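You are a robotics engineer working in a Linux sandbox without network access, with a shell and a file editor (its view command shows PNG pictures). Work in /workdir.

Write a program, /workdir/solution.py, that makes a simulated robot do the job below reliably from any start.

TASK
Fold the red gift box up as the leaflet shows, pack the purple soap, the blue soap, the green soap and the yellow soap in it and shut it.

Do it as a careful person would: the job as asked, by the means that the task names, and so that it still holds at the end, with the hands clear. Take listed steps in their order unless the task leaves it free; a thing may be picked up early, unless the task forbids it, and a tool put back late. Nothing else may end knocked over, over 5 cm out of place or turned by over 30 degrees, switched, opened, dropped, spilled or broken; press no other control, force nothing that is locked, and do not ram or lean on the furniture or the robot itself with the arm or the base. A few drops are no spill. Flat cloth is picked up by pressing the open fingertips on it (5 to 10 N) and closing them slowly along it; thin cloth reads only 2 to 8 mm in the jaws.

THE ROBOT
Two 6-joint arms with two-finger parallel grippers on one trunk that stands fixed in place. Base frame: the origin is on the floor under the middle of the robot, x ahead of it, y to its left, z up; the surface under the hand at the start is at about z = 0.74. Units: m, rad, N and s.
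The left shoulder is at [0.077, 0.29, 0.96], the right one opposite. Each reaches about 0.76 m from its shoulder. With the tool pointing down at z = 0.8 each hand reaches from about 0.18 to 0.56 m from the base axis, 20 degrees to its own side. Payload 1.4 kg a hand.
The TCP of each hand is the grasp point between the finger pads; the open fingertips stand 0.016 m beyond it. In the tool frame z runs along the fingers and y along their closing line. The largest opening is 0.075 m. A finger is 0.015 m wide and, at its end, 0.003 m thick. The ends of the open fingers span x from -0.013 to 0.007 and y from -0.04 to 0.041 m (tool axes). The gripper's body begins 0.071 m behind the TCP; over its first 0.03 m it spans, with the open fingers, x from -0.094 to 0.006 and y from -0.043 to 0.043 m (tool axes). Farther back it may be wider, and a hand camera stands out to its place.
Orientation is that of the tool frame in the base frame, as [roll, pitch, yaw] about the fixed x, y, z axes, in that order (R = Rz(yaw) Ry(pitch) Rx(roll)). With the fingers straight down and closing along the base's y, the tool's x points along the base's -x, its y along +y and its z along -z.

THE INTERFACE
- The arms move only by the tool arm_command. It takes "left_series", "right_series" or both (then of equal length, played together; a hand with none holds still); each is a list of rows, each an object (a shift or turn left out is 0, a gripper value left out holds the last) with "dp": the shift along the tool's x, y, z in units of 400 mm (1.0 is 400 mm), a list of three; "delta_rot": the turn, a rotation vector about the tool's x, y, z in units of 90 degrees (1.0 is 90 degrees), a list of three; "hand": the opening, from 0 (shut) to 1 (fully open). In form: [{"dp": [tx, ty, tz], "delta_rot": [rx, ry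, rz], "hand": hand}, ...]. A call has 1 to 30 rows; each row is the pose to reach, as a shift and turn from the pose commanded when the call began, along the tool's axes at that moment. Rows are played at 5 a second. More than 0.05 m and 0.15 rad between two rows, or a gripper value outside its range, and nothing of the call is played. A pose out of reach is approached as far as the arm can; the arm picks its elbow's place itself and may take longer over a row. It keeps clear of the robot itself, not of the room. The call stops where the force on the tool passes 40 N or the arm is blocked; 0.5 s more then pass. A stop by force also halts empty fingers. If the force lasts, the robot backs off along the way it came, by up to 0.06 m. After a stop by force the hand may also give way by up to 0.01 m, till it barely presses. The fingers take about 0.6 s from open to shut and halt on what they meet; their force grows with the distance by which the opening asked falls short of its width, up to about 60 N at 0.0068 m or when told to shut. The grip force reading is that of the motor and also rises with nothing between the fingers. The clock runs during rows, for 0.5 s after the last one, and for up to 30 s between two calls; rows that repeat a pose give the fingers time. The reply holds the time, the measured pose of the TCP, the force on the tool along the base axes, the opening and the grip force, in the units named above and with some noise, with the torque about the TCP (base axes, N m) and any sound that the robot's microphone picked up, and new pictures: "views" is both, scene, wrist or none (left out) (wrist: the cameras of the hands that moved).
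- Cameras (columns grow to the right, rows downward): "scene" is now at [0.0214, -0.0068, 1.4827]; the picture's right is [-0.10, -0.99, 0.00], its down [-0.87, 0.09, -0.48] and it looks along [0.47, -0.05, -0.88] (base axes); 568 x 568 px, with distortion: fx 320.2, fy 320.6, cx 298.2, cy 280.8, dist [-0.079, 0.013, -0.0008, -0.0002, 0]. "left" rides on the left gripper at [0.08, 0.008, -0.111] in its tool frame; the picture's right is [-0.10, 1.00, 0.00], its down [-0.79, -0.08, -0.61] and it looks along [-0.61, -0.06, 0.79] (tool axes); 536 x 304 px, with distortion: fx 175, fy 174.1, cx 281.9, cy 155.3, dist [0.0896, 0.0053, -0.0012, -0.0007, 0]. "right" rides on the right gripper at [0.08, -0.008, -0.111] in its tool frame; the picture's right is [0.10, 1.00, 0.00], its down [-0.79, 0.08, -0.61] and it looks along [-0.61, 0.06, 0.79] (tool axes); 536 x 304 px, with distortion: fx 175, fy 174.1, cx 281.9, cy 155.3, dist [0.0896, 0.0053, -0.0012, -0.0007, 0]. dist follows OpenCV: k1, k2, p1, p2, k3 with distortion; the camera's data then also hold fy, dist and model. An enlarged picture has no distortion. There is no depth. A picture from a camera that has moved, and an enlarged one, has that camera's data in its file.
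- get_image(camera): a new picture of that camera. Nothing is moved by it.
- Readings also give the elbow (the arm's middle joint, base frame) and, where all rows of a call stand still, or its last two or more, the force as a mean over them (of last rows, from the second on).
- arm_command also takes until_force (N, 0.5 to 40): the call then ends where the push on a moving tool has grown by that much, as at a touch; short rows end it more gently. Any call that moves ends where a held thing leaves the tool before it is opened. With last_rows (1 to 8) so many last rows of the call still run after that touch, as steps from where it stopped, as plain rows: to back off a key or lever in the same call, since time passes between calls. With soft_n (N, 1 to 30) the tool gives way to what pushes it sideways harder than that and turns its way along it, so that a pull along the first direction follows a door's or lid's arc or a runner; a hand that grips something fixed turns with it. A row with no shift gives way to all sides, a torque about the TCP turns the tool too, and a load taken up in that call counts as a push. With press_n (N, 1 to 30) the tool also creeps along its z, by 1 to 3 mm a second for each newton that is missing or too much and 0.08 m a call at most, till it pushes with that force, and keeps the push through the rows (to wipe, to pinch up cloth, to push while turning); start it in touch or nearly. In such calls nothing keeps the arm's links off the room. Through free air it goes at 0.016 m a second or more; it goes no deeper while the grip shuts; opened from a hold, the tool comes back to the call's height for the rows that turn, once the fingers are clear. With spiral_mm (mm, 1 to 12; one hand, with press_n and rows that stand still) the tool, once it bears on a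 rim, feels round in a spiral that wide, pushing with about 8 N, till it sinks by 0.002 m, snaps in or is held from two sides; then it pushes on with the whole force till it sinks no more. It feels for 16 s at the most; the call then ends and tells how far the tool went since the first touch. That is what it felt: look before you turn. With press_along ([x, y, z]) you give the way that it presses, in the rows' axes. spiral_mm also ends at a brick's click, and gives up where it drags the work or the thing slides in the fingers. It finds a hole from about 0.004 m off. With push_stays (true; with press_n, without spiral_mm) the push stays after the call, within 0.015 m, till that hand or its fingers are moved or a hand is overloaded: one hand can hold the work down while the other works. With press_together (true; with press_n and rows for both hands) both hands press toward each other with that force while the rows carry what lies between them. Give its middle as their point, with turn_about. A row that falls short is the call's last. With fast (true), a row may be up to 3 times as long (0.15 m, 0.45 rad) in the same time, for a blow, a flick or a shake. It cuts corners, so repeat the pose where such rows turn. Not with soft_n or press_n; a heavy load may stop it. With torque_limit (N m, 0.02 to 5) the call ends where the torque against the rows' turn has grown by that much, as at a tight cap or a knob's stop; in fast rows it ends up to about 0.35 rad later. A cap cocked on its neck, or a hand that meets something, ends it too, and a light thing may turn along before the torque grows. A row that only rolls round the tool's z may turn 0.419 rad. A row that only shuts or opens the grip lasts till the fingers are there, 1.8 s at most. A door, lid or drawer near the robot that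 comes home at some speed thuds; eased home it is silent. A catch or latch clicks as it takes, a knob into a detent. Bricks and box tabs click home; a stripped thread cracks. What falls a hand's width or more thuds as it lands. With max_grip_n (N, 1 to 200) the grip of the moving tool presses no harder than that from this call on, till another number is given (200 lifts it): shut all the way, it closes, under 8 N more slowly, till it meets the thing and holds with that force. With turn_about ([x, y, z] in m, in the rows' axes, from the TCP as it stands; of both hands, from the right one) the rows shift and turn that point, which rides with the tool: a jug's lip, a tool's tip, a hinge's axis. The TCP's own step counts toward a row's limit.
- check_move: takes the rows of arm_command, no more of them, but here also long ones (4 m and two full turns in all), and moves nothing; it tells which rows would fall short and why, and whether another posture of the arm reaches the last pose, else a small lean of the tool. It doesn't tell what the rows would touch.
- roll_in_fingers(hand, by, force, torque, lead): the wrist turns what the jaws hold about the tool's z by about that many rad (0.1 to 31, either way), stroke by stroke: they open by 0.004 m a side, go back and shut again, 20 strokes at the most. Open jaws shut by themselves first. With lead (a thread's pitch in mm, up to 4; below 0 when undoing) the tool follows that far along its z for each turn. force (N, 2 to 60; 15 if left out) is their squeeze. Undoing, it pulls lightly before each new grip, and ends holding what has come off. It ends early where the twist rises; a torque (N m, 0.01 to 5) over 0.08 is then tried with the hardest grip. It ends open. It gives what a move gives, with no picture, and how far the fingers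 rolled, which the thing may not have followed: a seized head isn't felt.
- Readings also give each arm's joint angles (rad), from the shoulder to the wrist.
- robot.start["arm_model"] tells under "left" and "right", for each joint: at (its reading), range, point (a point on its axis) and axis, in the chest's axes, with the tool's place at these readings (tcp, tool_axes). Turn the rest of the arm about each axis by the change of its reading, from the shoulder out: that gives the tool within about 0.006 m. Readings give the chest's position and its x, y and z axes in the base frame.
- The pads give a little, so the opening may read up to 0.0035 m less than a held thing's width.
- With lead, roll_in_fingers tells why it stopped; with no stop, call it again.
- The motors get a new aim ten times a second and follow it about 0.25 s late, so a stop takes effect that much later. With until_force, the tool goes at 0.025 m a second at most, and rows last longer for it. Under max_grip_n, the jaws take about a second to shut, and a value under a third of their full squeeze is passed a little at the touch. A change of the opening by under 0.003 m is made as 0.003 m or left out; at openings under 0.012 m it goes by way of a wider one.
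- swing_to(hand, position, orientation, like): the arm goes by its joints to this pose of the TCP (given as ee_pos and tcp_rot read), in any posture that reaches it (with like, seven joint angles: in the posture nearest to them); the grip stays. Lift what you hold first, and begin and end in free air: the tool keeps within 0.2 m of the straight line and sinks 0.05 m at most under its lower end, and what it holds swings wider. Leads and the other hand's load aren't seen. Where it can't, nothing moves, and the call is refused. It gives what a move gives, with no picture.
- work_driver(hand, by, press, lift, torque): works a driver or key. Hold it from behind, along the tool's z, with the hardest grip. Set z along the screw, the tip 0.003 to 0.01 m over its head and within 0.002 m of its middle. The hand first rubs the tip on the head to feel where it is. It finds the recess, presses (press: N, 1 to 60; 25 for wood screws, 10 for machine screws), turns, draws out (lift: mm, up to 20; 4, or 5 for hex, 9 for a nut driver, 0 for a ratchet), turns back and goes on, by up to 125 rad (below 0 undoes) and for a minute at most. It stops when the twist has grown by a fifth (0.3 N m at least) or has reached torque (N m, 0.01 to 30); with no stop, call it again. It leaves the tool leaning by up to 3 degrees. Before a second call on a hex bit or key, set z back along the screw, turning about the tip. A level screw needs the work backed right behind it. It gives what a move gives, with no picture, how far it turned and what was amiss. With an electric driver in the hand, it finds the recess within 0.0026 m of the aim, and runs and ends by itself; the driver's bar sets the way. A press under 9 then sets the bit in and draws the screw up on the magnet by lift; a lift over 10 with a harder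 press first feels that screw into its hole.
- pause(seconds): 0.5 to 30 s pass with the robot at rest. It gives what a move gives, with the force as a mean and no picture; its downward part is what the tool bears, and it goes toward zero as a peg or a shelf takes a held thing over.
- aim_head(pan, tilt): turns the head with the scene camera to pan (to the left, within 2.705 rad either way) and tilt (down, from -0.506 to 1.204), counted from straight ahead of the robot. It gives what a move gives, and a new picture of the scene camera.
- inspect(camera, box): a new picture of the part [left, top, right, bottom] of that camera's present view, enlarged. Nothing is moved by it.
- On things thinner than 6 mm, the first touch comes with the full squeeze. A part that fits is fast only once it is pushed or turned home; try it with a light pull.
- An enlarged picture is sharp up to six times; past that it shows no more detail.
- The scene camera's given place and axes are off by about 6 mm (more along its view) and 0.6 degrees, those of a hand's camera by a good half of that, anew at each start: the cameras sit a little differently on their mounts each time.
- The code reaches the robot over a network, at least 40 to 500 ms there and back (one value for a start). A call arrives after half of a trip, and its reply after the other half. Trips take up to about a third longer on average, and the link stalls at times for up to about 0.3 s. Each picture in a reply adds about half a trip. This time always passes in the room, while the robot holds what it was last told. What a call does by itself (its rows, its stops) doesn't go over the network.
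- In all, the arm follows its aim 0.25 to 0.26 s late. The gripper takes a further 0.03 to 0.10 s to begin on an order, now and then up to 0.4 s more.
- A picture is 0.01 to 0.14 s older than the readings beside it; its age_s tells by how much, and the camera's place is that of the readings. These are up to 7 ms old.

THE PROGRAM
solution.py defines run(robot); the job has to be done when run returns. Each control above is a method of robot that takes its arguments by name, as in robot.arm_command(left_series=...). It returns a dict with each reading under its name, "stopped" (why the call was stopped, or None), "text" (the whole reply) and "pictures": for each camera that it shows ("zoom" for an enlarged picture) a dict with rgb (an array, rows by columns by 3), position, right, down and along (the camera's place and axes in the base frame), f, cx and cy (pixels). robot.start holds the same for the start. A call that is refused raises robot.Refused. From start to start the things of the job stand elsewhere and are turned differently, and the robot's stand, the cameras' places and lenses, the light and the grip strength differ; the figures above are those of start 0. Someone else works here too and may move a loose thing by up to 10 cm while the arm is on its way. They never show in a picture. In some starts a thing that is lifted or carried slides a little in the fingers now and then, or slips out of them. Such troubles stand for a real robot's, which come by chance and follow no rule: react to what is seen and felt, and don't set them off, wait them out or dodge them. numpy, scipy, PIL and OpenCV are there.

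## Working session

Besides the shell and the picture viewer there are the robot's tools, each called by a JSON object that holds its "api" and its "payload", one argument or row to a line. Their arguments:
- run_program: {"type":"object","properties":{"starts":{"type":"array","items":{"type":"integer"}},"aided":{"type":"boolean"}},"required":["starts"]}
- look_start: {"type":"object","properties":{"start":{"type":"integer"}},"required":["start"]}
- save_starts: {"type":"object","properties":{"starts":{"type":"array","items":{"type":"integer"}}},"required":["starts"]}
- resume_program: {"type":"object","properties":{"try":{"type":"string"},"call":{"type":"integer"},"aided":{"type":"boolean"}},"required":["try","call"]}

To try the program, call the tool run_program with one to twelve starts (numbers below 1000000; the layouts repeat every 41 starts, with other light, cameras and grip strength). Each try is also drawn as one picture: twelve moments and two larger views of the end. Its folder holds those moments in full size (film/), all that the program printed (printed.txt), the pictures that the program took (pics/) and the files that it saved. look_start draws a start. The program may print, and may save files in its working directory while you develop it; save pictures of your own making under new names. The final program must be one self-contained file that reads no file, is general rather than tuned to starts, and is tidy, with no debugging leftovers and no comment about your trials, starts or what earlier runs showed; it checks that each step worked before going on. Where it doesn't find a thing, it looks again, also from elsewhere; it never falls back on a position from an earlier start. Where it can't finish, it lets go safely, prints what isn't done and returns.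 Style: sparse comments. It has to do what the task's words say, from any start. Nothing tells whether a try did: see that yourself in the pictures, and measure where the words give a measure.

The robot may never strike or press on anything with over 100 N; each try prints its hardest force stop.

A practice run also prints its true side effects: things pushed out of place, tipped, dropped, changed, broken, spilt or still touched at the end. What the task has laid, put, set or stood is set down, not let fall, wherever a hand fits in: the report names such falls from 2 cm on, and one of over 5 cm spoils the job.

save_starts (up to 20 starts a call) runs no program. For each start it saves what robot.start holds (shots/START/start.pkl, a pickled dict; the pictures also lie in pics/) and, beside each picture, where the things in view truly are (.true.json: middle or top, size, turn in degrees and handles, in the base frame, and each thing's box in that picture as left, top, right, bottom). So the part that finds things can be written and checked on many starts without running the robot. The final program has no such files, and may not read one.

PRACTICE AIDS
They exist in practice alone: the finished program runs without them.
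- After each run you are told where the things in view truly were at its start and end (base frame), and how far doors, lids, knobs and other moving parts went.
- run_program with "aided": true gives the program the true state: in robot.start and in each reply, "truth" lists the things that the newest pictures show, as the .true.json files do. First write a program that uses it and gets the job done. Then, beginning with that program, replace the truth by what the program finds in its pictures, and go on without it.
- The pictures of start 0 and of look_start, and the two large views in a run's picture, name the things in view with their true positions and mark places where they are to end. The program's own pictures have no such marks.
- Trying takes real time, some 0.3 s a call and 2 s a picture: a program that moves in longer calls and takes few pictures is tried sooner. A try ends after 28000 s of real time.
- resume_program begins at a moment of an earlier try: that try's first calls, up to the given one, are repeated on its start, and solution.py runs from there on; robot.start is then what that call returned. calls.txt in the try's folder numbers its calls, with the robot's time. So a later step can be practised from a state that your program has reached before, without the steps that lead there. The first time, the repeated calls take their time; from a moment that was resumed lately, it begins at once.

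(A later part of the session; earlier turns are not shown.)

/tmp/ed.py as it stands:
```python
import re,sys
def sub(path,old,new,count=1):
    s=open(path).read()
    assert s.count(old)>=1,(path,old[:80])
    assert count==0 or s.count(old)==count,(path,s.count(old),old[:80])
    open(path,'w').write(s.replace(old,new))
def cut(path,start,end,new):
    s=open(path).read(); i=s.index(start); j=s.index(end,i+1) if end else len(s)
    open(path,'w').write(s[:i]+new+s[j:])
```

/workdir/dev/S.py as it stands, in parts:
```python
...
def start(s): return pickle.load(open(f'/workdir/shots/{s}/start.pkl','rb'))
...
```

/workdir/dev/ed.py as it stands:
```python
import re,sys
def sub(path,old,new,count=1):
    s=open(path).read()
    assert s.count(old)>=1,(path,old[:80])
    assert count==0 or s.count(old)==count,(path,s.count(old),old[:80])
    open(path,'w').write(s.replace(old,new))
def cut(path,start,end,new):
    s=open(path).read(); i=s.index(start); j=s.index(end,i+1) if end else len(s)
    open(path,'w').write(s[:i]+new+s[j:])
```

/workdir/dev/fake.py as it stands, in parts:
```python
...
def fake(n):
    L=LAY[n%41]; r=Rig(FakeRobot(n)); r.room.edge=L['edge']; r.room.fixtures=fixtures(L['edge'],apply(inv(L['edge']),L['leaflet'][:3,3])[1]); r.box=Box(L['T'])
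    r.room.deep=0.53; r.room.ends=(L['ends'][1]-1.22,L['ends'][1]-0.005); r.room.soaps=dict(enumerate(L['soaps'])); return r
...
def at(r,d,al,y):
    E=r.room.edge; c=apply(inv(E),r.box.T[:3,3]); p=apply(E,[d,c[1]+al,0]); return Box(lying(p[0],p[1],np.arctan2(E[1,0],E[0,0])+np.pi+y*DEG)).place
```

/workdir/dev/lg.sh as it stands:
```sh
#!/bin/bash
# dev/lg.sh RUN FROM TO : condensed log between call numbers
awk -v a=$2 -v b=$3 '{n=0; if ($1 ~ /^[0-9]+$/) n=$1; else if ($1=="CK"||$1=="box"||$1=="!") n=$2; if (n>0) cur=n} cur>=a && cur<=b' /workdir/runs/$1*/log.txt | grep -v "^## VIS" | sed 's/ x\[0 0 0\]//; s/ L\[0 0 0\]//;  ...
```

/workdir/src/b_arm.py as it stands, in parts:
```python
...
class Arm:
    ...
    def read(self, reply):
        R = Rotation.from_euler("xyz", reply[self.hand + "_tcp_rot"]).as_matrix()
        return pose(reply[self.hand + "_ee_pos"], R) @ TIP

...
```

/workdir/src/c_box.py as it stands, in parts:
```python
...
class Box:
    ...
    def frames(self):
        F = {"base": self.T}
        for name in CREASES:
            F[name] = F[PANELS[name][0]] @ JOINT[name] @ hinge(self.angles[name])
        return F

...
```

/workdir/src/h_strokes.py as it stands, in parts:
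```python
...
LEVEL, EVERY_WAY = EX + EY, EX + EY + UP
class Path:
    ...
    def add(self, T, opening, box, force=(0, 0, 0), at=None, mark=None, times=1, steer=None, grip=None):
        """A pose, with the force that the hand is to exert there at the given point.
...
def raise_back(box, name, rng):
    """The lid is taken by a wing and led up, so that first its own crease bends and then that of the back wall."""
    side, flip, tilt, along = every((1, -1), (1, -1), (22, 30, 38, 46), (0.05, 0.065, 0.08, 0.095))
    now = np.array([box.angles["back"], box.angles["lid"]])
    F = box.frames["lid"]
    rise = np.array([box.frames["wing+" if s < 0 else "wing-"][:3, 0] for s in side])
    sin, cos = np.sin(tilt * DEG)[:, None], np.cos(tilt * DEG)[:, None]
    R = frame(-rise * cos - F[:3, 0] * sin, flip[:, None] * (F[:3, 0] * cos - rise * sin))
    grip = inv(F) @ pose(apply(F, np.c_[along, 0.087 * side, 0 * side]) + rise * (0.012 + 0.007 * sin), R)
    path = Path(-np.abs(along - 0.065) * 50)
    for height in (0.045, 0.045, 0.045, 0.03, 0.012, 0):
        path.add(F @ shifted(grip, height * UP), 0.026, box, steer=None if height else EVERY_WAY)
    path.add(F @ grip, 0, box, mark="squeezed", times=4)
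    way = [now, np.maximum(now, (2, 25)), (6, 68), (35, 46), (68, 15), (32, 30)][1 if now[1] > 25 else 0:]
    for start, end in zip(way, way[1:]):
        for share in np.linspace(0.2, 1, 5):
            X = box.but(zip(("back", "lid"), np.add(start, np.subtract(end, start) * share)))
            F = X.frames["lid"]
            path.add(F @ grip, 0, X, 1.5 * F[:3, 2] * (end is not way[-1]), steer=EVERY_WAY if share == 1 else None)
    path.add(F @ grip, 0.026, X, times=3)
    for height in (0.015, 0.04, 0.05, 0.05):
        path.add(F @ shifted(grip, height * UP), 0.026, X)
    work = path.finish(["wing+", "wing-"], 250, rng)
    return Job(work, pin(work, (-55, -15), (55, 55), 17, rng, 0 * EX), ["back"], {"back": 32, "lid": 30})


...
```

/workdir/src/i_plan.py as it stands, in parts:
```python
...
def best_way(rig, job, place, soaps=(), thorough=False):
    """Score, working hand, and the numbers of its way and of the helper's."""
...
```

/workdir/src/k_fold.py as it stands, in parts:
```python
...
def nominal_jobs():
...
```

```bash
cd /workdir; export OMP_NUM_THREADS=1 OPENBLAS_NUM_THREADS=1; cat src/j_eyes.py; cat dev/fake.py; (timeout 500 python dev/dry.py 1 > /tmp/d1.txt 2>&1 & timeout 500 python dev/dry.py 26 > /tmp/d26.txt 2>&1; wait); cat /tmp/d1.txt /tmp/d26.txt
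```

```text
def view_of(rig, camera, picture=None):
    picture = picture or rig.call("get_image", camera=camera)["pictures"][camera]
    T = rig.arm[camera].camera(rig.arm[camera].read(rig.reply)) if camera in SIDE else camera_pose(picture) @ rig.skew
    return View(picture, T, rig.white[camera], rig.balls()).cover(*rig.room.leaflet)


def close_view(rig, P):
    """An enlarged picture of these points from the head's camera."""
    pixels = rig.scene.project(P)
    low, high = pixels.min(0), pixels.max(0)
    half = np.clip((high - low).max() / 2 + 18, 48, rig.scene.size.min() / 2)
    middle = np.clip((low + high) / 2, half, rig.scene.size - half)
    reply = rig.call("inspect", camera="scene", box=np.r_[middle - half, middle + half].astype(int).tolist())
    return view_of(rig, "scene", reply["pictures"]["zoom"])


def survey(rig):
    """Finds the blank, the table and the leaflet, and sets the head's camera right by the blank."""
    for hand in SIDE:
        for way in (rig.posture(hand)[0], -1.4):
            rig.travel(hand, rig.arm[hand].at([way, -0.45, 1.8, 1.42, np.pi / 2, 0]))
    pan, tilt = rig.robot.start["head pan, tilt"]
    for swing in (0, 0.45, -0.45, 0.9, -0.9):
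        if swing:
            rig.call("aim_head", pan=pan + swing, tilt=tilt)
        rig.scene = view_of(rig, "scene")
        match = red_in(rig.scene)
        box = fit_box(match, search_box(rig.scene, Box(HOME), np.arange(72) * 5 * DEG), {}, (8, 4, 2, 1))
        if match.misfit(match.drawings(box)) < 0.3:
            break
    else:
        raise Failed("the red gift box is not to be seen")
    view = close_view(rig, box.corners())
    rig.skew = inv(view.T) @ fit_camera(view, box, 0.008, 0.01, (4, 2, 1, 1))[0]
    rig.box, rig.scene.T, room = box, rig.scene.T @ rig.skew, rig.room
    foot = find_leaflet(rig.scene, box, room, find_table(rig.scene, box, room))
    room.leaflet = [leaflet_block(foot, 0.02)]
    room.fixtures = [leaflet_block(foot, 0.2), (room.edge @ pose([room.deep + 0.1, 0, 0]), np.array([0.1, 2, 2]))]


def see_box(rig, earlier=()):
    """Looks where the box is now, and how the panels stand whose earlier angles are given."""
    for attempt in range(3):
        rig.stand_aside()
        before = rig.box
        framed = np.r_[before.corners(), before.but(earlier).corners()]
        view = close_view(rig, framed)
        rig.last_look = framed, view.red + 1 - view.free
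        rig.box, misfit = find_box(view.cover(*rig.room.soap_blocks()), before, earlier)
        if misfit > 0.45:
            rig.box = search_box(view_of(rig, "scene"), before, np.arange(72) * 5 * DEG)
        elif np.abs(gap(before.T, rig.box.T)[:2]).max() < 0.025:
            return
    if misfit > 0.45:
        raise Failed("the box is not to be seen as it should stand")


def box_still_there(rig):
    """Whether no red shows where the last look at the box found none."""
    framed, red = rig.last_look
    new = (close_view(rig, framed).red > 0.8) & (cv2.dilate(np.float32(red), np.ones((5, 5))) < 0.3)
    return cv2.morphologyEx(np.uint8(new), cv2.MORPH_OPEN, np.ones((3, 3))).sum() < 150


def views_of_soaps(rig, missing):
    """Views that may show the missing soaps: where they were last, the whole table, and then from the hands."""
    room = rig.room
    if room.soaps:
        yield close_view(rig, np.concatenate([block_points(T, SOAP) for T in room.soaps.values()]))
    unseen = PLAN[::8, ::8].reshape(-1, 3)
    unseen = unseen[(room.depth(unseen) > 0) & (distances(unseen, room.fixtures) > 0.02)]
    for hand in (None, "left", "right", "left", "right"):
        if hand:
            spots = np.array([room.soaps[name][:3, 3] for name in missing if name in room.soaps] or unseen)
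            poses, share = looks_at(rig, hand, spots, [0.35, 0, TABLE + 0.17], [0.25, 0.5, 0.06])
            if not len(poses) or not rig.travel(hand, poses[np.argmax(share + rig.rng.uniform(0, 0.2, len(share)))], JAWS):
                continue
            yield view_of(rig, hand)
            rig.stand_aside(hand)
        view = view_of(rig, "scene")
        spots = [T[:3, 3] for T, _ in (find_soap(view, name, rig.box, room) for name in missing) if T is not None]
        if spots:
            yield close_view(rig, np.concatenate([block_points(pose(p), SOAP) for p in spots]))


def see_soaps(rig):
    missing, best = set(HUES), {}
    for count, view in enumerate(views_of_soaps(rig, missing)):
        view.cover(*[block for block in rig.box.blocks() if block[0][2, 3] > TABLE + 0.012 and abs(block[0][2, 2]) < 0.9])
        for name in sorted(missing):
            T, misfit = find_soap(view, name, rig.box, rig.room)
            if misfit < best.get(name, np.inf):
                rig.room.soaps[name], best[name] = T, misfit
            if best.get(name, np.inf) < 0.12 + 0.3 * count:
                missing.remove(name)
        if not missing:
            break
    if missing - set(best):
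        raise Failed(f"the {min(missing - set(best))} soap is not to be seen")


def look(rig, earlier=()):
    see_box(rig, earlier)
    see_soaps(rig)


def soap_offset(rig, name, hand):
    """The small move that takes the soap from where it was seen to where the hand's camera has it; or None."""
    T = rig.room.soaps[name]
    seen, misfit = find_soap(view_of(rig, hand), name, rig.box, rig.room, T[:3, 3])
    if seen is None or np.linalg.norm(gap(T, seen)[:2]) > 0.022:
        return None
    d = gap(T, seen)
    return slid(T, [*d[:2], wrap(d[5], np.pi)]) @ inv(T) if misfit < 0.12 else np.eye(4)


def looks_at(rig, hand, P, middle, spread):
    """Free poses of a hand over the table, and the share of these points that its camera takes in from each."""
    arm, view = rig.arm[hand], view_of(rig, hand)
    poses = pose(middle + rig.rng.uniform(-1, 1, (2500, 3)) * spread, leaning(rig.rng, 2500, 50))
    poses = poses[rig.merit(hand, poses, JAWS) > 20]
    pixels = np.array([view.project(P, T @ arm.mount) for T in poses]).reshape(len(poses), len(P), 2)
    return poses, (view.inside(pixels) & ~((pixels[..., 1] > 130) & (np.abs(pixels[..., 0] - 280) < 140))).mean(1)


def viewpoints(rig, hand, count):
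    """Postures as unlike each other as can be from which the hand's camera sees much of the blank."""
    poses, share = looks_at(rig, hand, rim_of(rig.box), rig.box.point(0, 0, 120), [0.16, 0.2, 0.05])
    poses = poses[share > min(0.45, 0.7 * share.max())]
    Q = rig.arm[hand].solve(poses)
    chosen = [np.argmin(np.abs(Q - rig.posture(hand)).max(1))]
    while len(chosen) < count:
        chosen.append(np.argmax(np.linalg.norm((Q[:, None] - Q[chosen]) * [2, 2, 1, 1, 1, 0.6], axis=-1).min(1)))
    tour = chosen[:1]
    while len(tour) < len(set(chosen)):
        tour.append(min(set(chosen) - set(tour), key=lambda k: np.abs(Q[k] - Q[tour[-1]]).max()))
    return poses[tour]


def calibrate(rig, hand):
    """Learns an arm's errors from how its camera sees the blank."""
    arm = rig.arm[hand]
    for attempt in range(3):
        arm.views, arm.errors = [], 0 * arm.errors
        for T in viewpoints(rig, hand, 10):
            rig.travel(hand, T, JAWS)
            view = view_of(rig, hand).cover(*rig.room.soap_blocks())
            seen, doubt = fit_camera(view, rig.box, 0.015, 0.06, (16, 16, 8, 8, 4, 2))
            if doubt < 0.002:
                arm.learn(arm.read(rig.reply), seen)
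        rig.stand_aside(hand)
        if not box_still_there(rig):
            look(rig)
        elif len(arm.views) > 4:
            return
    raise Failed(f"the {hand} hand's camera does not show the blank well")
exec(open('/workdir/dev/lay.py').read().split("if __name__")[0])
class FakeRobot:
    def __init__(s,n): s.start=start(n)
def fixtures(edge,y):
    return [(edge@pose([0.343,y,0],turn([0,34*DEG,0]))@pose([0.1,0,0.165]),np.array([0.1,0.21,0.165])),(edge@pose([0.63,0,0]),np.array([0.1,2,2]))]
def fake(n):
    L=LAY[n%41]; r=Rig(FakeRobot(n)); r.room.edge=L['edge']; r.room.fixtures=fixtures(L['edge'],apply(inv(L['edge']),L['leaflet'][:3,3])[1]); r.box=Box(L['T'])
    r.room.deep=0.53; r.room.ends=(L['ends'][1]-1.22,L['ends'][1]-0.005); r.room.soaps=dict(enumerate(L['soaps'])); return r
def all_jobs(rng):
    B=Box(HOME); J=[]
    for make,names in STAGES:
        for n in names: j=make(B,n,rng); B=B.but(j.after); J.append((n,j))
    return J
def explain(r,j,place,b):
    sc,h,a,c=b
    if h is None: print('none'); return
    S={}
    for tag,hand,path,w in(('W',h,j.work,a),('H',OTHER[h],j.helper,c)):
        T=place@path.poses[w]; q=r.arm[hand].solve(T); qa=q+give(hand,q,loads_at(place,path.loads[w])); P,Q=spheres(hand,q,path.openings),spheres(hand,qa,path.openings); S[tag]=P,Q
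        k=len(T)//3; z=path.poses[w,k,:3,2]
        print('  ',tag,hand[0],'lik %.1f spare %.0f lee %.0f/%.0f fix %.0f self %.0f/%.0f'%(path.liking[w],path.spare[w],leeway(q).min(),leeway(qa).min(),r.room.off_fixtures(P).min()*1e3,off_itself(P).min()*1e3,off_itself(Q).min()*1e3),'z',z.round(2),'x',path.poses[w,k,:3,0].round(1),'p',(path.poses[w,k,:2,3]*1e3).round(),'q',qa[np.argmin(leeway(qa))].round(2))
    print('   score %.1f fit %.0f arms %.0f/%.0f'%(sc,box_fits(r.room,j.corners,place),*[apart(S['W'][i],RADII,S['H'][i],RADII).min()*1e3-8 for i in(0,1)]))
def at(r,d,al,y):
    E=r.room.edge; c=apply(inv(E),r.box.T[:3,3]); p=apply(E,[d,c[1]+al,0]); return Box(lying(p[0],p[1],np.arctan2(E[1,0],E[0,0])+np.pi+y*DEG)).place
1 park2L(45,441;0/0/0) drag[145,-0]  side+L side-R fe+L park3R(370,216;43/42/0) tow[95,-0] fe-L tow[95,180] frontL tow[120,135] frontL prs28,0.9 be+R be-R draw1  draw1  draw1  draw1 tow[195,180] draw1 wing+L park1R(245,-159;7/7/0) tow[170,225] wing-R park1R(145,16;0/0/0) flapR draw1 draw1 draw1 draw1 FAILED there is no way to fold the back | rows 1853 calls 285 103s
26 side-L tow[145,0] side+L fe+L tow[145,0] fe-L tow[195,-270] frontL frontL prs10,0.9 be+R be-R tow[220,-90] wing+L wing-R flapR tow[120,-270] backR PACK0L(;0/0/0) PACK1L(;7/7/0) PACK3L(;21/32/15) PACK2L(;7/14/12) backR OK | rows 2294 calls 279 84s
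```

```bash
cd /workdir; dev/lg.sh 077 563 720 150 | grep -v "^ *[0-9]* [0-9]* \(table\|press\)" | grep "CK\|box\|job\|deepest\|held" | cut -c1-170 | head -24
```

```text
CK 563 before back
job back right z [ 0. -0.53 -0.85] x [1. 0. 0.] p [ 0. 266.] | pin [-21. -17.] [-0.43 0.33 -0.84] from 0,0,61
box 599 170,354,10 moved [1. 0.] -0.3 err [-1. -1.] -0.7 [0.03] front 89/89 rim 85/89 inner 93/91 back 5 lid 38/43 flap 62/62 side+ 90/89 fe+ 90/90 be
CK 600 before back
job back right z [ 0. -0.53 -0.85] x [1. 0. 0.] p [ 0. 207.] | pin [ 8. -14.] [-0.18 0.37 -0.91] from 5,38,62
box 627 170,355,10 moved [-1. -1.] 0.1 err [ 0. -1.] -0.6 [0.02] front 90/89 rim 85/89 inner 93/91 back 2/0 lid 46/48 flap 63/62 side+ 90/89 fe+ 90/90
CK 628 before back
job back right z [-0.17 -0.52 -0.84] x [ 1. -0.1 -0.1] p [-30. 196.] | pin [ 30. -12.] [-0.17 0.23 -0.96] from 2,46,63
box 654 170,355,10 moved [-0. 0.] 0.2 err [ 0. -1.] -0.4 [0.03] front 90/89 rim 85/89 inner 93/91 lid 52/51 flap 63/62 side+ 89/89 fe+ 90 be+ 90 wing+
CK 655 before back
job back right z [-0.17 -0.52 -0.84] x [ 1. -0.1 -0.1] p [ 0. 187.] | pin [ 14. -28.] [-0.18 0.26 -0.95] from 0,52,63
box 682 170,355,10 moved [-0. 0.] -0.0 err [ 0. -1.] -0.5 [0.02] front 90/89 rim 85/88 inner 93/91 back 0/1 lid 53/51 flap 63/62 side+ 89/89 fe+ 90 be
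CK 683 before back
job back right z [-0.5 -0.46 -0.73] x [-0.9 0.3 0.4] p [-30. 187.] | pin [ 27. -43.] [-0.17 0.11 -0.98] from 0,53,63
box 710 170,355,10 moved [ 0. -0.] -0.0 err [ 0. -1.] -0.5 [0.02] front 90/89 rim 85/88 inner 93 lid 51/51 flap 63/62 side+ 89/89 fe+ 90 be+ 90 wing+ 
CK 711 before back
job back right z [-0.17 -0.52 -0.84] x [ 1. -0.1 -0.1] p [ 0. 198.] | pin [ 11. -48.] [-0.26 0.07 -0.96] from 0,51,63
```

```bash
cd /workdir; cat src/c_box.py; cat src/b_arm.py | sed -n 1,153p
```

```text
# The blank in mm: x to its right side, y to the lid. Each panel has a parent, the middle of its crease,
# the way from there to its free edge, and an outline.
def mirrored(half):
    return half + [(-x, y) for x, y in half[::-1]]


PANELS = {
    "base": (None, (0, 0), (1, 0), mirrored([(91.5, -86.5), (91.5, 86.5)])),
    "front": ("base", (0, -86.5), (0, -1), mirrored([(91.5, -86.5), (91.5, -134.6)])),
    "rim": ("front", (0, -134.6), (0, -1), mirrored([(88.5, -134.6), (88.5, -141.4)])),
    "inner": ("rim", (0, -141.4), (0, -1),
              mirrored([(88.5, -141.4), (85.5, -186), (68, -186), (66, -189), (34, -189), (32, -186)])),
    "back": ("base", (0, 86.5), (0, 1), mirrored([(91.5, 86.5), (91.5, 134.5)])),
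    "lid": ("back", (0, 134.5), (0, 1), mirrored([(87, 134.5), (87, 297.7)])),
    "flap": ("lid", (0, 297.7), (0, 1), mirrored([(82, 297.7), (71, 336.5)]))}
for _mark, _s in (("+", 1), ("-", -1)):
    for _name, _parent, _crease, _way, _outline in (
            ("side", "base", (91.5, 0), (1, 0), [(91.5, -83.2), (139.7, -83.2), (139.7, 83.2), (91.5, 83.2)]),
            ("front ear", "side" + _mark, (116, -83.2), (0, -1),
             [(94.5, -83.2), (94.5, -141.7), (128, -141.7), (138, -121.5), (138, -83.2)]),
            ("back ear", "side" + _mark, (116, 83.2), (0, 1),
             [(94.5, 83.2), (94.5, 139.7), (128, 139.7), (138, 119.5), (138, 83.2)]),
            ("wing", "lid", (87, 216), (1, 0),
             [(87, 143), (96, 145.5), (106, 152), (116, 165), (127, 184), (127, 276), (87, 290)])):
        PANELS[_name + _mark] = (_parent, (_s * _crease[0], _crease[1]), (_s * _way[0], _way[1]),
                                 [(_s * x, y) for x, y in _outline])
HALF_CARD = 1.5 * MM
FLAT, OUTLINE, EXTENT = {}, {}, {}
for _name, (_parent, _crease, _way, _outline) in PANELS.items():
    FLAT[_name] = pose(MM * np.r_[_crease, 0], frame(UP, np.r_[_way, 0.0]))
    _P = apply(inv(FLAT[_name]), MM * np.c_[_outline, np.zeros(len(_outline))])
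    OUTLINE[_name] = _P if np.cross(_P, np.roll(_P, -1, 0))[:, 2].sum() > 0 else _P[::-1]
    EXTENT[_name] = pose((_P.max(0) + _P.min(0)) / 2), (_P.max(0) - _P.min(0)) / 2 + HALF_CARD * UP
CREASES = [name for name in PANELS if name != "base"]
JOINT = {name: inv(FLAT[PANELS[name][0]]) @ FLAT[name] for name in CREASES}


def hinge(degrees):
    c, s = np.cos(degrees * DEG), np.sin(degrees * DEG)
    return np.array([[c, 0, -s, 0], [0, 1, 0, 0], [s, 0, c, 0], [0, 0, 0, 1]])


def lying(x, y, yaw):
    return pose([x, y, TABLE + HALF_CARD], turn([0, 0, yaw]))


HOME = lying(0, 0, 0)


class Box:
    """The base's pose and each crease's angle in degrees."""

    def __init__(self, T, angles=None):
        self.T = T
        self.angles = dict(angles or dict.fromkeys(CREASES, 0.0))

    def but(self, angles=(), T=None):
        return Box(self.T if T is None else T, {**self.angles, **dict(angles)})

    @cached_property
    def frames(self):
        F = {"base": self.T}
        for name in CREASES:
            F[name] = F[PANELS[name][0]] @ JOINT[name] @ hinge(self.angles[name])
        return F

    def point(self, x, y, z):
        return apply(self.T, MM * np.array([x, y, z - 1.5]))

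    def blocks(self, without=()):
        return [(F @ EXTENT[name][0], EXTENT[name][1]) for name, F in self.frames.items() if name not in without]

    def corners(self):
        return np.concatenate([apply(F, OUTLINE[name]) for name, F in self.frames.items()])

    @property
    def place(self):
        """The move along the table that takes a box from HOME to here."""
        return self.T @ inv(HOME)

    @property
    def yaw(self):
        return np.arctan2(self.T[1, 0], self.T[0, 0])


# A hand's pose is that of the point between its fingertips.
SIDE = {"left": 1.0, "right": -1.0}
OTHER = {"left": "right", "right": "left"}
TIP = pose([-0.003, 0, 0.016])
WRIST = np.array([-0.0408, 0, -0.1824])
LOW = np.array([-2.583, -1.536, 0.035, -1.536, 0.035, -2.059])
HIGH = np.array([3.019, 2.059, 3.054, 1.536, 3.107, 2.059])
UPPER, FORE, NECK, KINK, JAWS = 0.264, 0.2522, 0.074, 0.2402, 0.075
UNSEEN_GIVE = np.array([0.3, 0.3, 0.3, 0.14, 0.12, 0.1])
STIFFNESS = np.array([280, 320, 260, 13.5, 13, 10]) / (1 + UNSEEN_GIVE)

# Spheres (x, y, z, radius) that fill a finger and the rest of the hand.
FINGER = MM * np.array([
    [5, 1.5, -2, 2], [-5, 1.5, -2, 2], [5, 3, -15, 3], [-6, 3, -15, 3], [-18, 3, -15, 3], [3, 6, -30, 6],
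    [-14, 5, -30, 5], [-31, 5, -30, 5], [0, 11, -48, 9], [-25, 10, -48, 9], [-48, 8, -48, 8],
    [-2, 16, -66, 11], [-30, 16, -66, 11], [-58, 14, -66, 11], [-80, 12, -75, 11]])
PALM = MM * np.array([[x, y, -100, 18] for x in (-6, -41, -76) for y in (-28, 0, 28)]
                     + [[-41, 0, -135, 36], [83, 0, -127, 17], [55, 0, -135, 8], [28, 0, -140, 8]])
LINK_RADII = MM * np.array([40, 36, 30, 36, 46, 38, 38, 40, 42, 48, 44, 44, 44, 60])
N_FINGERS = 2 * len(FINGER)
N_HAND = N_FINGERS + len(PALM)
RADII = np.r_[FINGER[:, 3], FINGER[:, 3], PALM[:, 3], LINK_RADII]
ENDS = np.flatnonzero(np.tile(FINGER[:, 2] > -0.02, 2))


def links(hand, q):
    """The hand's pose and the places of shoulder, elbow, fourth joint and wrist."""
    s = SIDE[hand]
    q = np.asarray(q, float)
    a, b, c, d, e, f = (q[..., i, None] for i in range(6))
    out = np.cos(a) * EX - s * np.sin(a) * EY
    across = np.cross(UP, out)

    def bent(angle):
        return out * np.sin(angle) + UP * np.cos(angle)

    shoulder = [0.06, 0.3 * s, 0.96] + 0.02 * out
    elbow = shoulder + UPPER * bent(b)
    fourth = elbow + FORE * bent(b + c - KINK)
    u = bent(b + c + d)
    wrist = fourth + NECK * u
    z = u * np.sin(e) - s * across * np.cos(e)
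    x = np.cross(across, u)
    x = x * np.cos(f) - s * np.cross(z, x) * np.sin(f)
    R = np.stack([x, np.cross(z, x), z], -1)
    return pose(wrist - R @ WRIST, R), shoulder, elbow, fourth, wrist


def joints(hand, T):
    s = SIDE[hand]
    R = T[..., :3, :3]
    d = T[..., :3, 3] + R @ WRIST - [0.06, 0.3 * s, 0.96]
    out = unit(d * [1, 1, 0])
    across, x, z = np.cross(UP, out), R[..., 0], R[..., 2]
    pitch = np.arctan2(dot(z, out), z[..., 2]) % (2 * np.pi)
    u = out * np.sin(pitch)[..., None] + UP * np.cos(pitch)[..., None]
    x0 = np.cross(across, u)
    e = d - NECK * u - 0.02 * out
    reach = np.linalg.norm(e, axis=-1)
    bend = np.arccos(np.clip((reach ** 2 - UPPER ** 2 - FORE ** 2) / (2 * UPPER * FORE), -1, 1))
    second = np.arctan2(dot(e, out), e[..., 2]) - np.arctan2(FORE * np.sin(bend), UPPER + FORE * np.cos(bend))
    return np.stack([-s * np.arctan2(out[..., 1], out[..., 0]), second, bend + KINK, pitch - second - bend - KINK,
                     np.pi / 2 + s * np.arcsin(np.clip(dot(z, across), -1, 1)),
                     -s * np.arctan2(dot(np.cross(x0, x), z), dot(x0, x))], -1)


def leeway(q):
    """How far a posture is from the joints' limits and from full stretch, in about millimetres."""
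    room = np.minimum(q - LOW - [0, 0, 0, 0, 0.2, 0], HIGH - q - [0, 0, 0, 0, 0.2, 0]).min(-1)
    reach = np.sqrt(UPPER ** 2 + FORE ** 2 + 2 * UPPER * FORE * np.cos(np.maximum(q[..., 2] - KINK, 0)))
    return np.minimum(room * 80, (UPPER + FORE - 0.007 - reach) * 640)


def give(hand, q, load):
    """How far the soft joints yield when the fingertips exert this force and torque."""
    T, shoulder, elbow, fourth, wrist = links(hand, q)
    s = SIDE[hand]
    foot = np.array([0.06, 0.3 * s, 0.96])
    across = np.cross(UP, unit(shoulder - foot))
    axes = -s * UP, across, across, across, s * np.cross(unit(wrist - fourth), across), -s * T[..., :3, 2]
    return np.stack([dot(axis, np.cross(T[..., :3, 3] - point, load[..., :3]) + load[..., 3:])
                     for axis, point in zip(axes, (foot, shoulder, elbow, fourth, wrist, wrist))], -1) / STIFFNESS


def hand_spheres(T, opening):
    sideways = np.r_[np.ones(len(FINGER)), -np.ones(len(FINGER)), np.zeros(len(PALM))][:, None] * EY
    P = np.r_[FINGER[:, :3], FINGER[:, :3] * [1, -1, 1], PALM[:, :3]]
    P = P + sideways * np.asarray(opening)[..., None, None] / 2
    return P @ np.swapaxes(T[..., :3, :3], -1, -2) + T[..., None, :3, 3]


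def spheres(hand, q, opening):
    T, shoulder, elbow, fourth, wrist = links(hand, q)
    motor = unit(np.cross(wrist - fourth, np.cross(UP, shoulder - [0.06, 0.3 * SIDE[hand], 0])))
    arm = [wrist + 0.078 * motor, wrist + 0.04 * motor, wrist, (wrist + fourth) / 2]
    arm += [fourth + (elbow - fourth) * t for t in (0, 0.2, 0.4, 0.6, 0.8)]
    arm += [elbow + (shoulder - elbow) * t for t in (0, 0.25, 0.5, 0.75, 1)]
    return np.concatenate([hand_spheres(T, opening), np.stack(arm, -2)], -2)


class Arm:
    """Where an arm truly is for its readings; learnt from what its camera sees."""
    SPREAD = np.r_[0.02, 0.02, 0.02, 0.05, 0.04, 0.04, [0.003] * 3, [0.007] * 3, 0.008, 0.008, 0.003]

    def __init__(self, hand, start):
        self.hand = hand
        self.errors = np.zeros(len(self.SPREAD))
        self.mount = inv(self.read(start)) @ camera_pose(start["pictures"][hand])
        self.views = []

    def read(self, reply):
        R = Rotation.from_euler("xyz", reply[self.hand + "_tcp_rot"]).as_matrix()
        return pose(reply[self.hand + "_ee_pos"], R) @ TIP

    def slack(self, q, errors):
        pitch = q[..., 1:4].sum(-1, keepdims=True)
        return errors[:6] + np.sin(pitch) * [0, 0, 0.003, 0.012, 0, 0]

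    def true(self, T, errors=None):
        errors = self.errors if errors is None else errors
        q = joints(self.hand, T)
        off = T[..., :3, 3] - links(self.hand, q)[0][..., :3, 3]
        return shifted(links(self.hand, q + self.slack(q, errors))[0], errors[12:15] + off)

    def solve(self, T):
        return joints(self.hand, shifted(T, -self.errors[12:15]))

    def asked(self, q):
        return q - self.slack(q, self.errors)

    def order(self, T):
        return links(self.hand, self.asked(self.solve(T)))[0]

    def at(self, q):
        return shifted(links(self.hand, q)[0], self.errors[12:15])

    def camera(self, T, errors=None):
        errors = self.errors if errors is None else errors
        return self.true(T, errors) @ nudged(self.mount, errors[6:12])

    def learn(self, reading, seen):
        self.views.append((reading, seen))
        readings, seen = (np.array(v) for v in zip(*self.views))
        tip = inv(self.mount)

        def misfit(errors):
            A, B = self.camera(readings, errors) @ tip, seen @ tip
            turned = rotvec(A[:, :3, :3] @ np.swapaxes(B[:, :3, :3], 1, 2))
            return np.r_[(A - B)[:, :3, 3].ravel() / 0.0013, turned.ravel() / 0.005, errors / self.SPREAD]

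        self.errors = least_squares(misfit, self.errors, loss="soft_l1", f_scale=2, x_scale=self.SPREAD).x
```

```bash
cd /workdir; export OMP_NUM_THREADS=1 OPENBLAS_NUM_THREADS=1; python - <<'E'
import sys; sys.path.insert(0,'dev')
from ed import *
sub('src/h_strokes.py','''            F = X.frames["lid"]
            path.add(F @ grip, 0, X, 1.5 * F[:3, 2] * (end is not way[-1]), steer=EVERY_WAY if share == 1 else None)
''','''            F, push = X.frames["lid"], np.clip((end[0] - start[0] - 10) * share, 0, 4)
            path.add(F @ grip, 0, X, push * X.frames["back"][:3, 2], F[:3, 3], steer=EVERY_WAY if share == 1 and push else None)
''')
E
cat > dev/t40.py <<'E'
exec(open('/workdir/dev/fake.py').read())
J=nominal_jobs()
for n in map(int,sys.argv[2:]):
    r=fake(n); j=J[sys.argv[1]]; print('start',n,len(j.work.poses))
    for y in(-33.75,-11.25,11.25,33.75):
      for d in(0.12,0.17,0.22):
        print('%4.0f %.2f'%(y,d),' '.join((lambda b:' . ' if b[0]<0 else '%2d%s'%(b[0],b[1][0].upper()))(best_way(r,j,at(r,d,al,y))) for al in np.arange(-8,9)*0.045))
E
python dev/t40.py back 1; python dev/t40.py lid 1
```

```text
start 1 34
 -34 0.12  .   .   .   .   .   .   .   .   .   .   .   .   .   .   .   .   . 
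 -34 0.17  .   .   .   .   .   .   .   .   .   .   .   .   .   .   .   .   . 
 -34 0.22  .   .   .   .   .   .   .   .   .   .   .   .   .   .   .   .   . 
 -11 0.12  .   .   .   .   .   .   .   .   .   .   .   .   .   .   .   .   . 
 -11 0.17  .   .   .   .   .   .   .   .   .   .   .   .   .   .   .   .   . 
 -11 0.22  .   .   .   .   .   .   .   .   .   .   .   .   .   .   .   .   . 
  11 0.12  .   .   .   .   .   .   .   .   .   .   .   .   .   .   .   .   . 
  11 0.17  .   .   .   .   .   .   .   2R  1R  .   .   .   .   .   .   .   . 
  11 0.22  .   .   .   .   .   .   .   .   .   .   .   .   .   .   .   .   . 
  34 0.12  .   .   .   .   .   .   .   .   .   .   .   .   .   .   .   .   . 
  34 0.17  .   .   .   .   .   .   .   .   .   .   .   .   .   .   .   .   . 
  34 0.22  .   .   .   .   .   .   .   .   .   .   .   .   .   .   .   .   . 
start 1 52
 -34 0.12  .   .   .   .   .   .   .   .   .   .   .   .   .   .   .   .   . 
 -34 0.17  .   .   .   .   .   .   .   .   .   .   .   .   .   .   .   .   . 
 -34 0.22  .   .   .   .   .   .   .   .   .   .   .   .   .   .   .   .   . 
 -11 0.12  .   .   .   .   .   .   .   .   .   .   .   .   .   .   .   .   . 
 -11 0.17  .   .   .   .   .   .   .   .   .   .   .   .   .   .   .   .   . 
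 -11 0.22  .   .   .   .   .   .   .   .   .   .   .   .   .   .   .   .   . 
  11 0.12  .   .   .   .   .   .   .   .   .   .   .   2R 13R 13R 12R 12R  . 
  11 0.17  .   .   .   .   .   .   .   .   .   .   .  12R 13R 12R 12R 11R  . 
  11 0.22  .   .   .   .   .   .   .   .   .   .   8R 12R 12R 11R 11R  .   . 
  34 0.12  .   .   .   .   .   .   .   .   .   .  12R 14R 14R 14R 14R 12R 10R
  34 0.17  .   .   .   .   .   .   .   .   .   6R 10R 11R 12R 12R 11R 11R  9R
  34 0.22  .   .   .   .   .   .   .   .   .   .   .   .   .   .   .   .   . 
```

```bash
cd /workdir; ls runs/077*/ | grep -v "^ck" | head; grep -rl "def raise_back" --include=*.py . | head; awk '/^def raise_back/,/^def shut_lid/' solution.py
```

```text
calls.txt
film
film.png
log.txt
obs.pkl
pics
printed.txt
solution.py
./src/h_strokes.py
./solution.py
./runs/075_start4/solution.py
./runs/074_start3/solution.py
./runs/073_start16/solution.py
./runs/070_start1/solution.py
./runs/075_start21/solution.py
./runs/073_start0/solution.py
./runs/073_start26/solution.py
./runs/070_start14/solution.py
def raise_back(box, name, rng):
    """The outer pad lifts the lid by its flap and swings it up, and the back wall with it."""
    names = ["back", "lid", "flap"]
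    flip, first, tilt, along = every((1, -1), (32, 24), TILTS, (-30, 0, 30))
    path = Path((first - 32) / 4 - np.abs(tilt) / 14 - np.abs(along) / 30, -along * MM)
    back, lid = box.angles["back"], box.angles["lid"]
    start, steps = back + lid, []
    for gain in [g for g in (0, 4, 10, 18, 27, 36, 46, 57, 68, 79, 90, 100, 110, 118) if g == 0 or start + g <= 118]:
        X = box.but({"back": back + 0.57 * gain, "lid": lid + 0.43 * gain})
        F, angle = X.frames["lid"], start + gain
        R, across, down, rise = astride(EY, first + np.interp(angle, [60, 110], [0, -6]), tilt, flip)
        edge = apply(F, MM * np.c_[164.5 + 0 * along, along, -1.5 + 0 * along])
        depth = max(np.interp(angle, [30, 68], [0, 0.025]), min(0.02, 0.2 * np.sin(start * DEG)))
        on_edge = (across @ F[:3, 0] > 0)[:, None]
        tip = edge + depth * np.where(on_edge, down, -F[:3, 0])
        force = 1.4 * min(1, gain / 14) * F[:3, 2] - np.interp(angle, [30, 60], [5, 0]) * F[:3, 0]
        steps.append((pose(tip - across * 0.036 + rise, R), 0.072, X, force, np.where(on_edge, edge, tip)))
        if gain == 0:
            slide = down
    T, opening, X, force, at = steps[0]
    for up in (0.06, 0.03, 0.012, 0.008, 0.005):
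        path.add(shifted(T, 0.008 * EY - up * slide), opening, X, steer=EVERY_WAY if up == 0.005 else None)
    feel = 5 * UP * (start < 5)
    path.add(shifted(T, 0.007 * EY), opening, X, -feel, at, "table" if feel.any() else None, 2)
    for share in (0.5, 1.1):
        path.add(T, opening, X, share * force - feel, at)
    for step in steps[1:]:
        path.add(*step)
    for T, opening, X, _, _ in [s for s in steps[::-1] if s[2].angles["back"] + s[2].angles["lid"] > 52]:
        path.add(T, opening, X)
    path.add(shifted(T, 0.025 * EY + 0.02 * UP), opening, X)
    path.add(shifted(T, 0.035 * EY + 0.06 * UP), opening, X, times=2)
    work = path.finish(names, 250, rng)
    return Job(work, pin(work, (-50, -55), (50, 40), 14, rng, -EX), names, {"back": 32, "lid": 28})


def shut_lid(box, name, rng):
```

```bash
cd /workdir; dev/lg.sh 077 563 599 170 | cut -c1-170 | tail -n +3 | head -30; cat src/d_room.py
```

```text
567 2 0,0,61 w72 e[-2 1 -1] F[-1 0 2] | e[-2 -2 1] F[0 1 1]
568 4 0,0,61 w72 e[-2 1 -1] F[1 1 2] | e[0 -1 1] F[-2 -1 9]
569 6 table 0,0,61 w72 e[-1 5 -1] L[0 0 -5] F[-4 6 17] | e[0 -1 1] F[0 -1 9]
572 8 0,0,61 true ?,-0,61 w72 e[0 13 -1] L[0 -5 -5] F[-5 19 27] | e[-1 -1 1] F[-1 -2 17]
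575 10 6,4,61 true ?,5,68 w73 e[-1 3 1] L[0 -5 0] F[-1 5 -1] | e[-1 -1 1] F[3 -2 20]
578 12 15,12,61 true ?,15,71 w73 e[0 2 -1] L[0 -5 -1] F[-2 6 0] | e[-1 -1 1] F[1 -1 20]
581 14 26,20,61 true ?,46,72 w72 e[0 2 0] L[0 -3 -1] F[0 5 1] | e[-1 -1 1] F[1 0 19]
584 16 39,29,61 true ?,75,70 w72 e[0 -4 4] L[0 -1 1] F[1 5 1] | e[-1 -1 1] F[0 0 19]
587 18 51,39,61 true ?,84,64 w72 e[1 -5 2] L[0 -1 0] F[3 5 -2] | e[-1 -1 1] F[0 0 18]
590 20 63,47,61 true 8,?,68 w72 e[0 -5 2] L[0 -1 0] F[4 6 -2] | e[-1 -1 1] F[1 -1 18]
591 22 67,51,61 w72 e[1 -1 1] F[2 3 -1] | e[-1 -1 1] F[1 0 18]
592 24 57,43,61 w72 e[-2 -1 -1] F[-2 -4 1] | e[-1 -1 1] F[1 -1 18]
593 26 45,34,61 w72 e[-1 -1 -3] F[2 2 -1] | e[-1 -1 1] F[0 -1 18]
594 28 32,25,61 w72 e[-1 -2 1] F[-2 -2 -1] | e[-1 -1 1] F[1 -2 18]
595 30 32,25,61 w72 e[2 -1 -1] F[2 0 -1] | e[0 0 1] F[7 2 1]
596 31 32,25,61 w72 e[2 -1 0] F[1 -1 -1] | e[-2 0 0] F[2 0 -2]
box 599 170,354,10 moved [1. 0.] -0.3 err [-1. -1.] -0.7 [0.03] front 89/89 rim 85/89 inner 93/91 back 5 lid 38/43 flap 62/62 side+ 90/89 fe+ 90/90 be+ 92 wing+ 93/94 sid
SOAP = MM * np.array([68, 44, 21])
TOP = pose([0, 0, TABLE - 0.1]), np.array([2, 2, 0.1])
PLATE = pose([0.054, 0, 0.815]), np.array([0.114, 0.41, 0.042])
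MOUNTS = [(pose([0.06, y, 0.9]), np.array([0.05, 0.05, 0.06])) for y in (-0.3, 0.3)]
ROBOT_BLOCKS = [PLATE, (pose([0, 0, 0.8]), np.array([0.045, 0.045, 0.75]))] + MOUNTS


def distances(P, blocks):
    """Signed distance of each point to the nearest block."""
    points = P.reshape(-1, 3).T
    near = np.ones(points.shape[1])
    for T, half in blocks:
        x, y, z = np.abs(T[:3, :3].T @ points - (T[:3, 3] @ T[:3, :3])[:, None]) - half[:, None]
        outside = np.sqrt(np.maximum(x, 0) ** 2 + np.maximum(y, 0) ** 2 + np.maximum(z, 0) ** 2)
        near = np.minimum(near, outside + np.minimum(np.maximum(np.maximum(x, y), z), 0))
    return near.reshape(P.shape[:-1])


def apart(P, radii, Q, others):
    d = dot(P, P)[..., None] + dot(Q, Q)[..., None, :] - 2 * P @ np.swapaxes(Q, -1, -2)
    return (np.sqrt(np.maximum(d, 0)) - radii[:, None] - others).min((-1, -2))


def off_things(P, blocks, touching):
    """Room between a hand or arm and these blocks. With touching, the fingertips may meet them."""
    spare = distances(P, blocks) - RADII[:P.shape[-2]]
    spare[..., N_FINGERS:] -= 0.006
    if touching:
        spare[..., ENDS] = 1
    return spare.min(-1)


def off_itself(P):
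    body = (distances(P[..., :-4, :], ROBOT_BLOCKS) - RADII[:-4] - 0.006).min(-1)
    return np.minimum(body, apart(P[..., :N_HAND, :], RADII[:N_HAND], P[..., -7:, :], RADII[-7:]) - 0.005)


def off_arm(P, other):
    return apart(P, RADII, other, RADII) - 0.008


class Room:
    """What the arms have to keep clear of. The edge's x axis points onto the table."""

    def __init__(self):
        self.edge, self.deep, self.ends = None, None, None
        self.fixtures, self.leaflet = [], []
        self.soaps = {}

    def depth(self, P):
        """How far these points are from falling off the table."""
        x, y, _ = np.moveaxis(apply(inv(self.edge), P), -1, 0)
        return np.minimum.reduce([x, self.deep - x, y - self.ends[0], self.ends[1] - y])

    def soap_blocks(self, without=()):
        return [(T, SOAP / 2) for name, T in self.soaps.items() if name not in without]

    def off_fixtures(self, P):
        return (distances(P, self.fixtures) - RADII - 0.015).min(-1)

    def clearance(self, P, box=None, others=(), without=(), touching=False):
        things = [TOP] + (box.blocks(without) if box else []) + self.soap_blocks(without)
        return np.minimum.reduce([off_things(P, things, touching), self.off_fixtures(P), off_itself(P)]
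                                 + [off_arm(P, other) for other in others])


def find_way(start, goal, spare, margin, rng):
    """A list of postures from start to goal between which nothing is in the way, or None."""
    margin = min(margin, spare(np.array([start, goal])).min() - 0.001)

    def free(a, b):
        steps = int(np.abs((b - a) * [1, 1, 0.7, 0.6, 0.5, 0.3]).max() / 0.02) + 2
        return (spare(np.linspace(a, b, steps)) > margin).all()

    low = np.maximum(np.minimum(start, goal) - 0.7, LOW + 0.1)
    high = np.minimum(np.maximum(start, goal) + 0.7, HIGH - 0.1)
    low[2], low[4], high[4] = max(low[2], 0.6), max(low[4], 0.35), min(high[4], 2.8)
    if free(start, goal):
        return [start, goal]
    trees = [[[start]], [[goal]]]
    for attempt in range(500):
        mine, theirs = trees[attempt % 2], trees[1 - attempt % 2]
        aim = rng.uniform(low, high)
        way = min(mine, key=lambda w: np.linalg.norm(w[-1] - aim))
        aim = way[-1] + (aim - way[-1]) * min(1, rng.uniform(0.2, 0.8) / np.linalg.norm(aim - way[-1]))
        if not free(way[-1], aim):
            continue
        mine.append(way + [aim])
        back = min(theirs, key=lambda w: np.linalg.norm(w[-1] - aim))
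        if free(aim, back[-1]):
            way = (way + [aim] + back[::-1])[::-1 if attempt % 2 else 1]
            short = way[:1]
            while len(way) > 1:
                way = way[next(i for i in range(len(way) - 1, 0, -1) if i == 1 or free(way[0], way[i])):]
                short.append(way[0])
            return short
    return None
```

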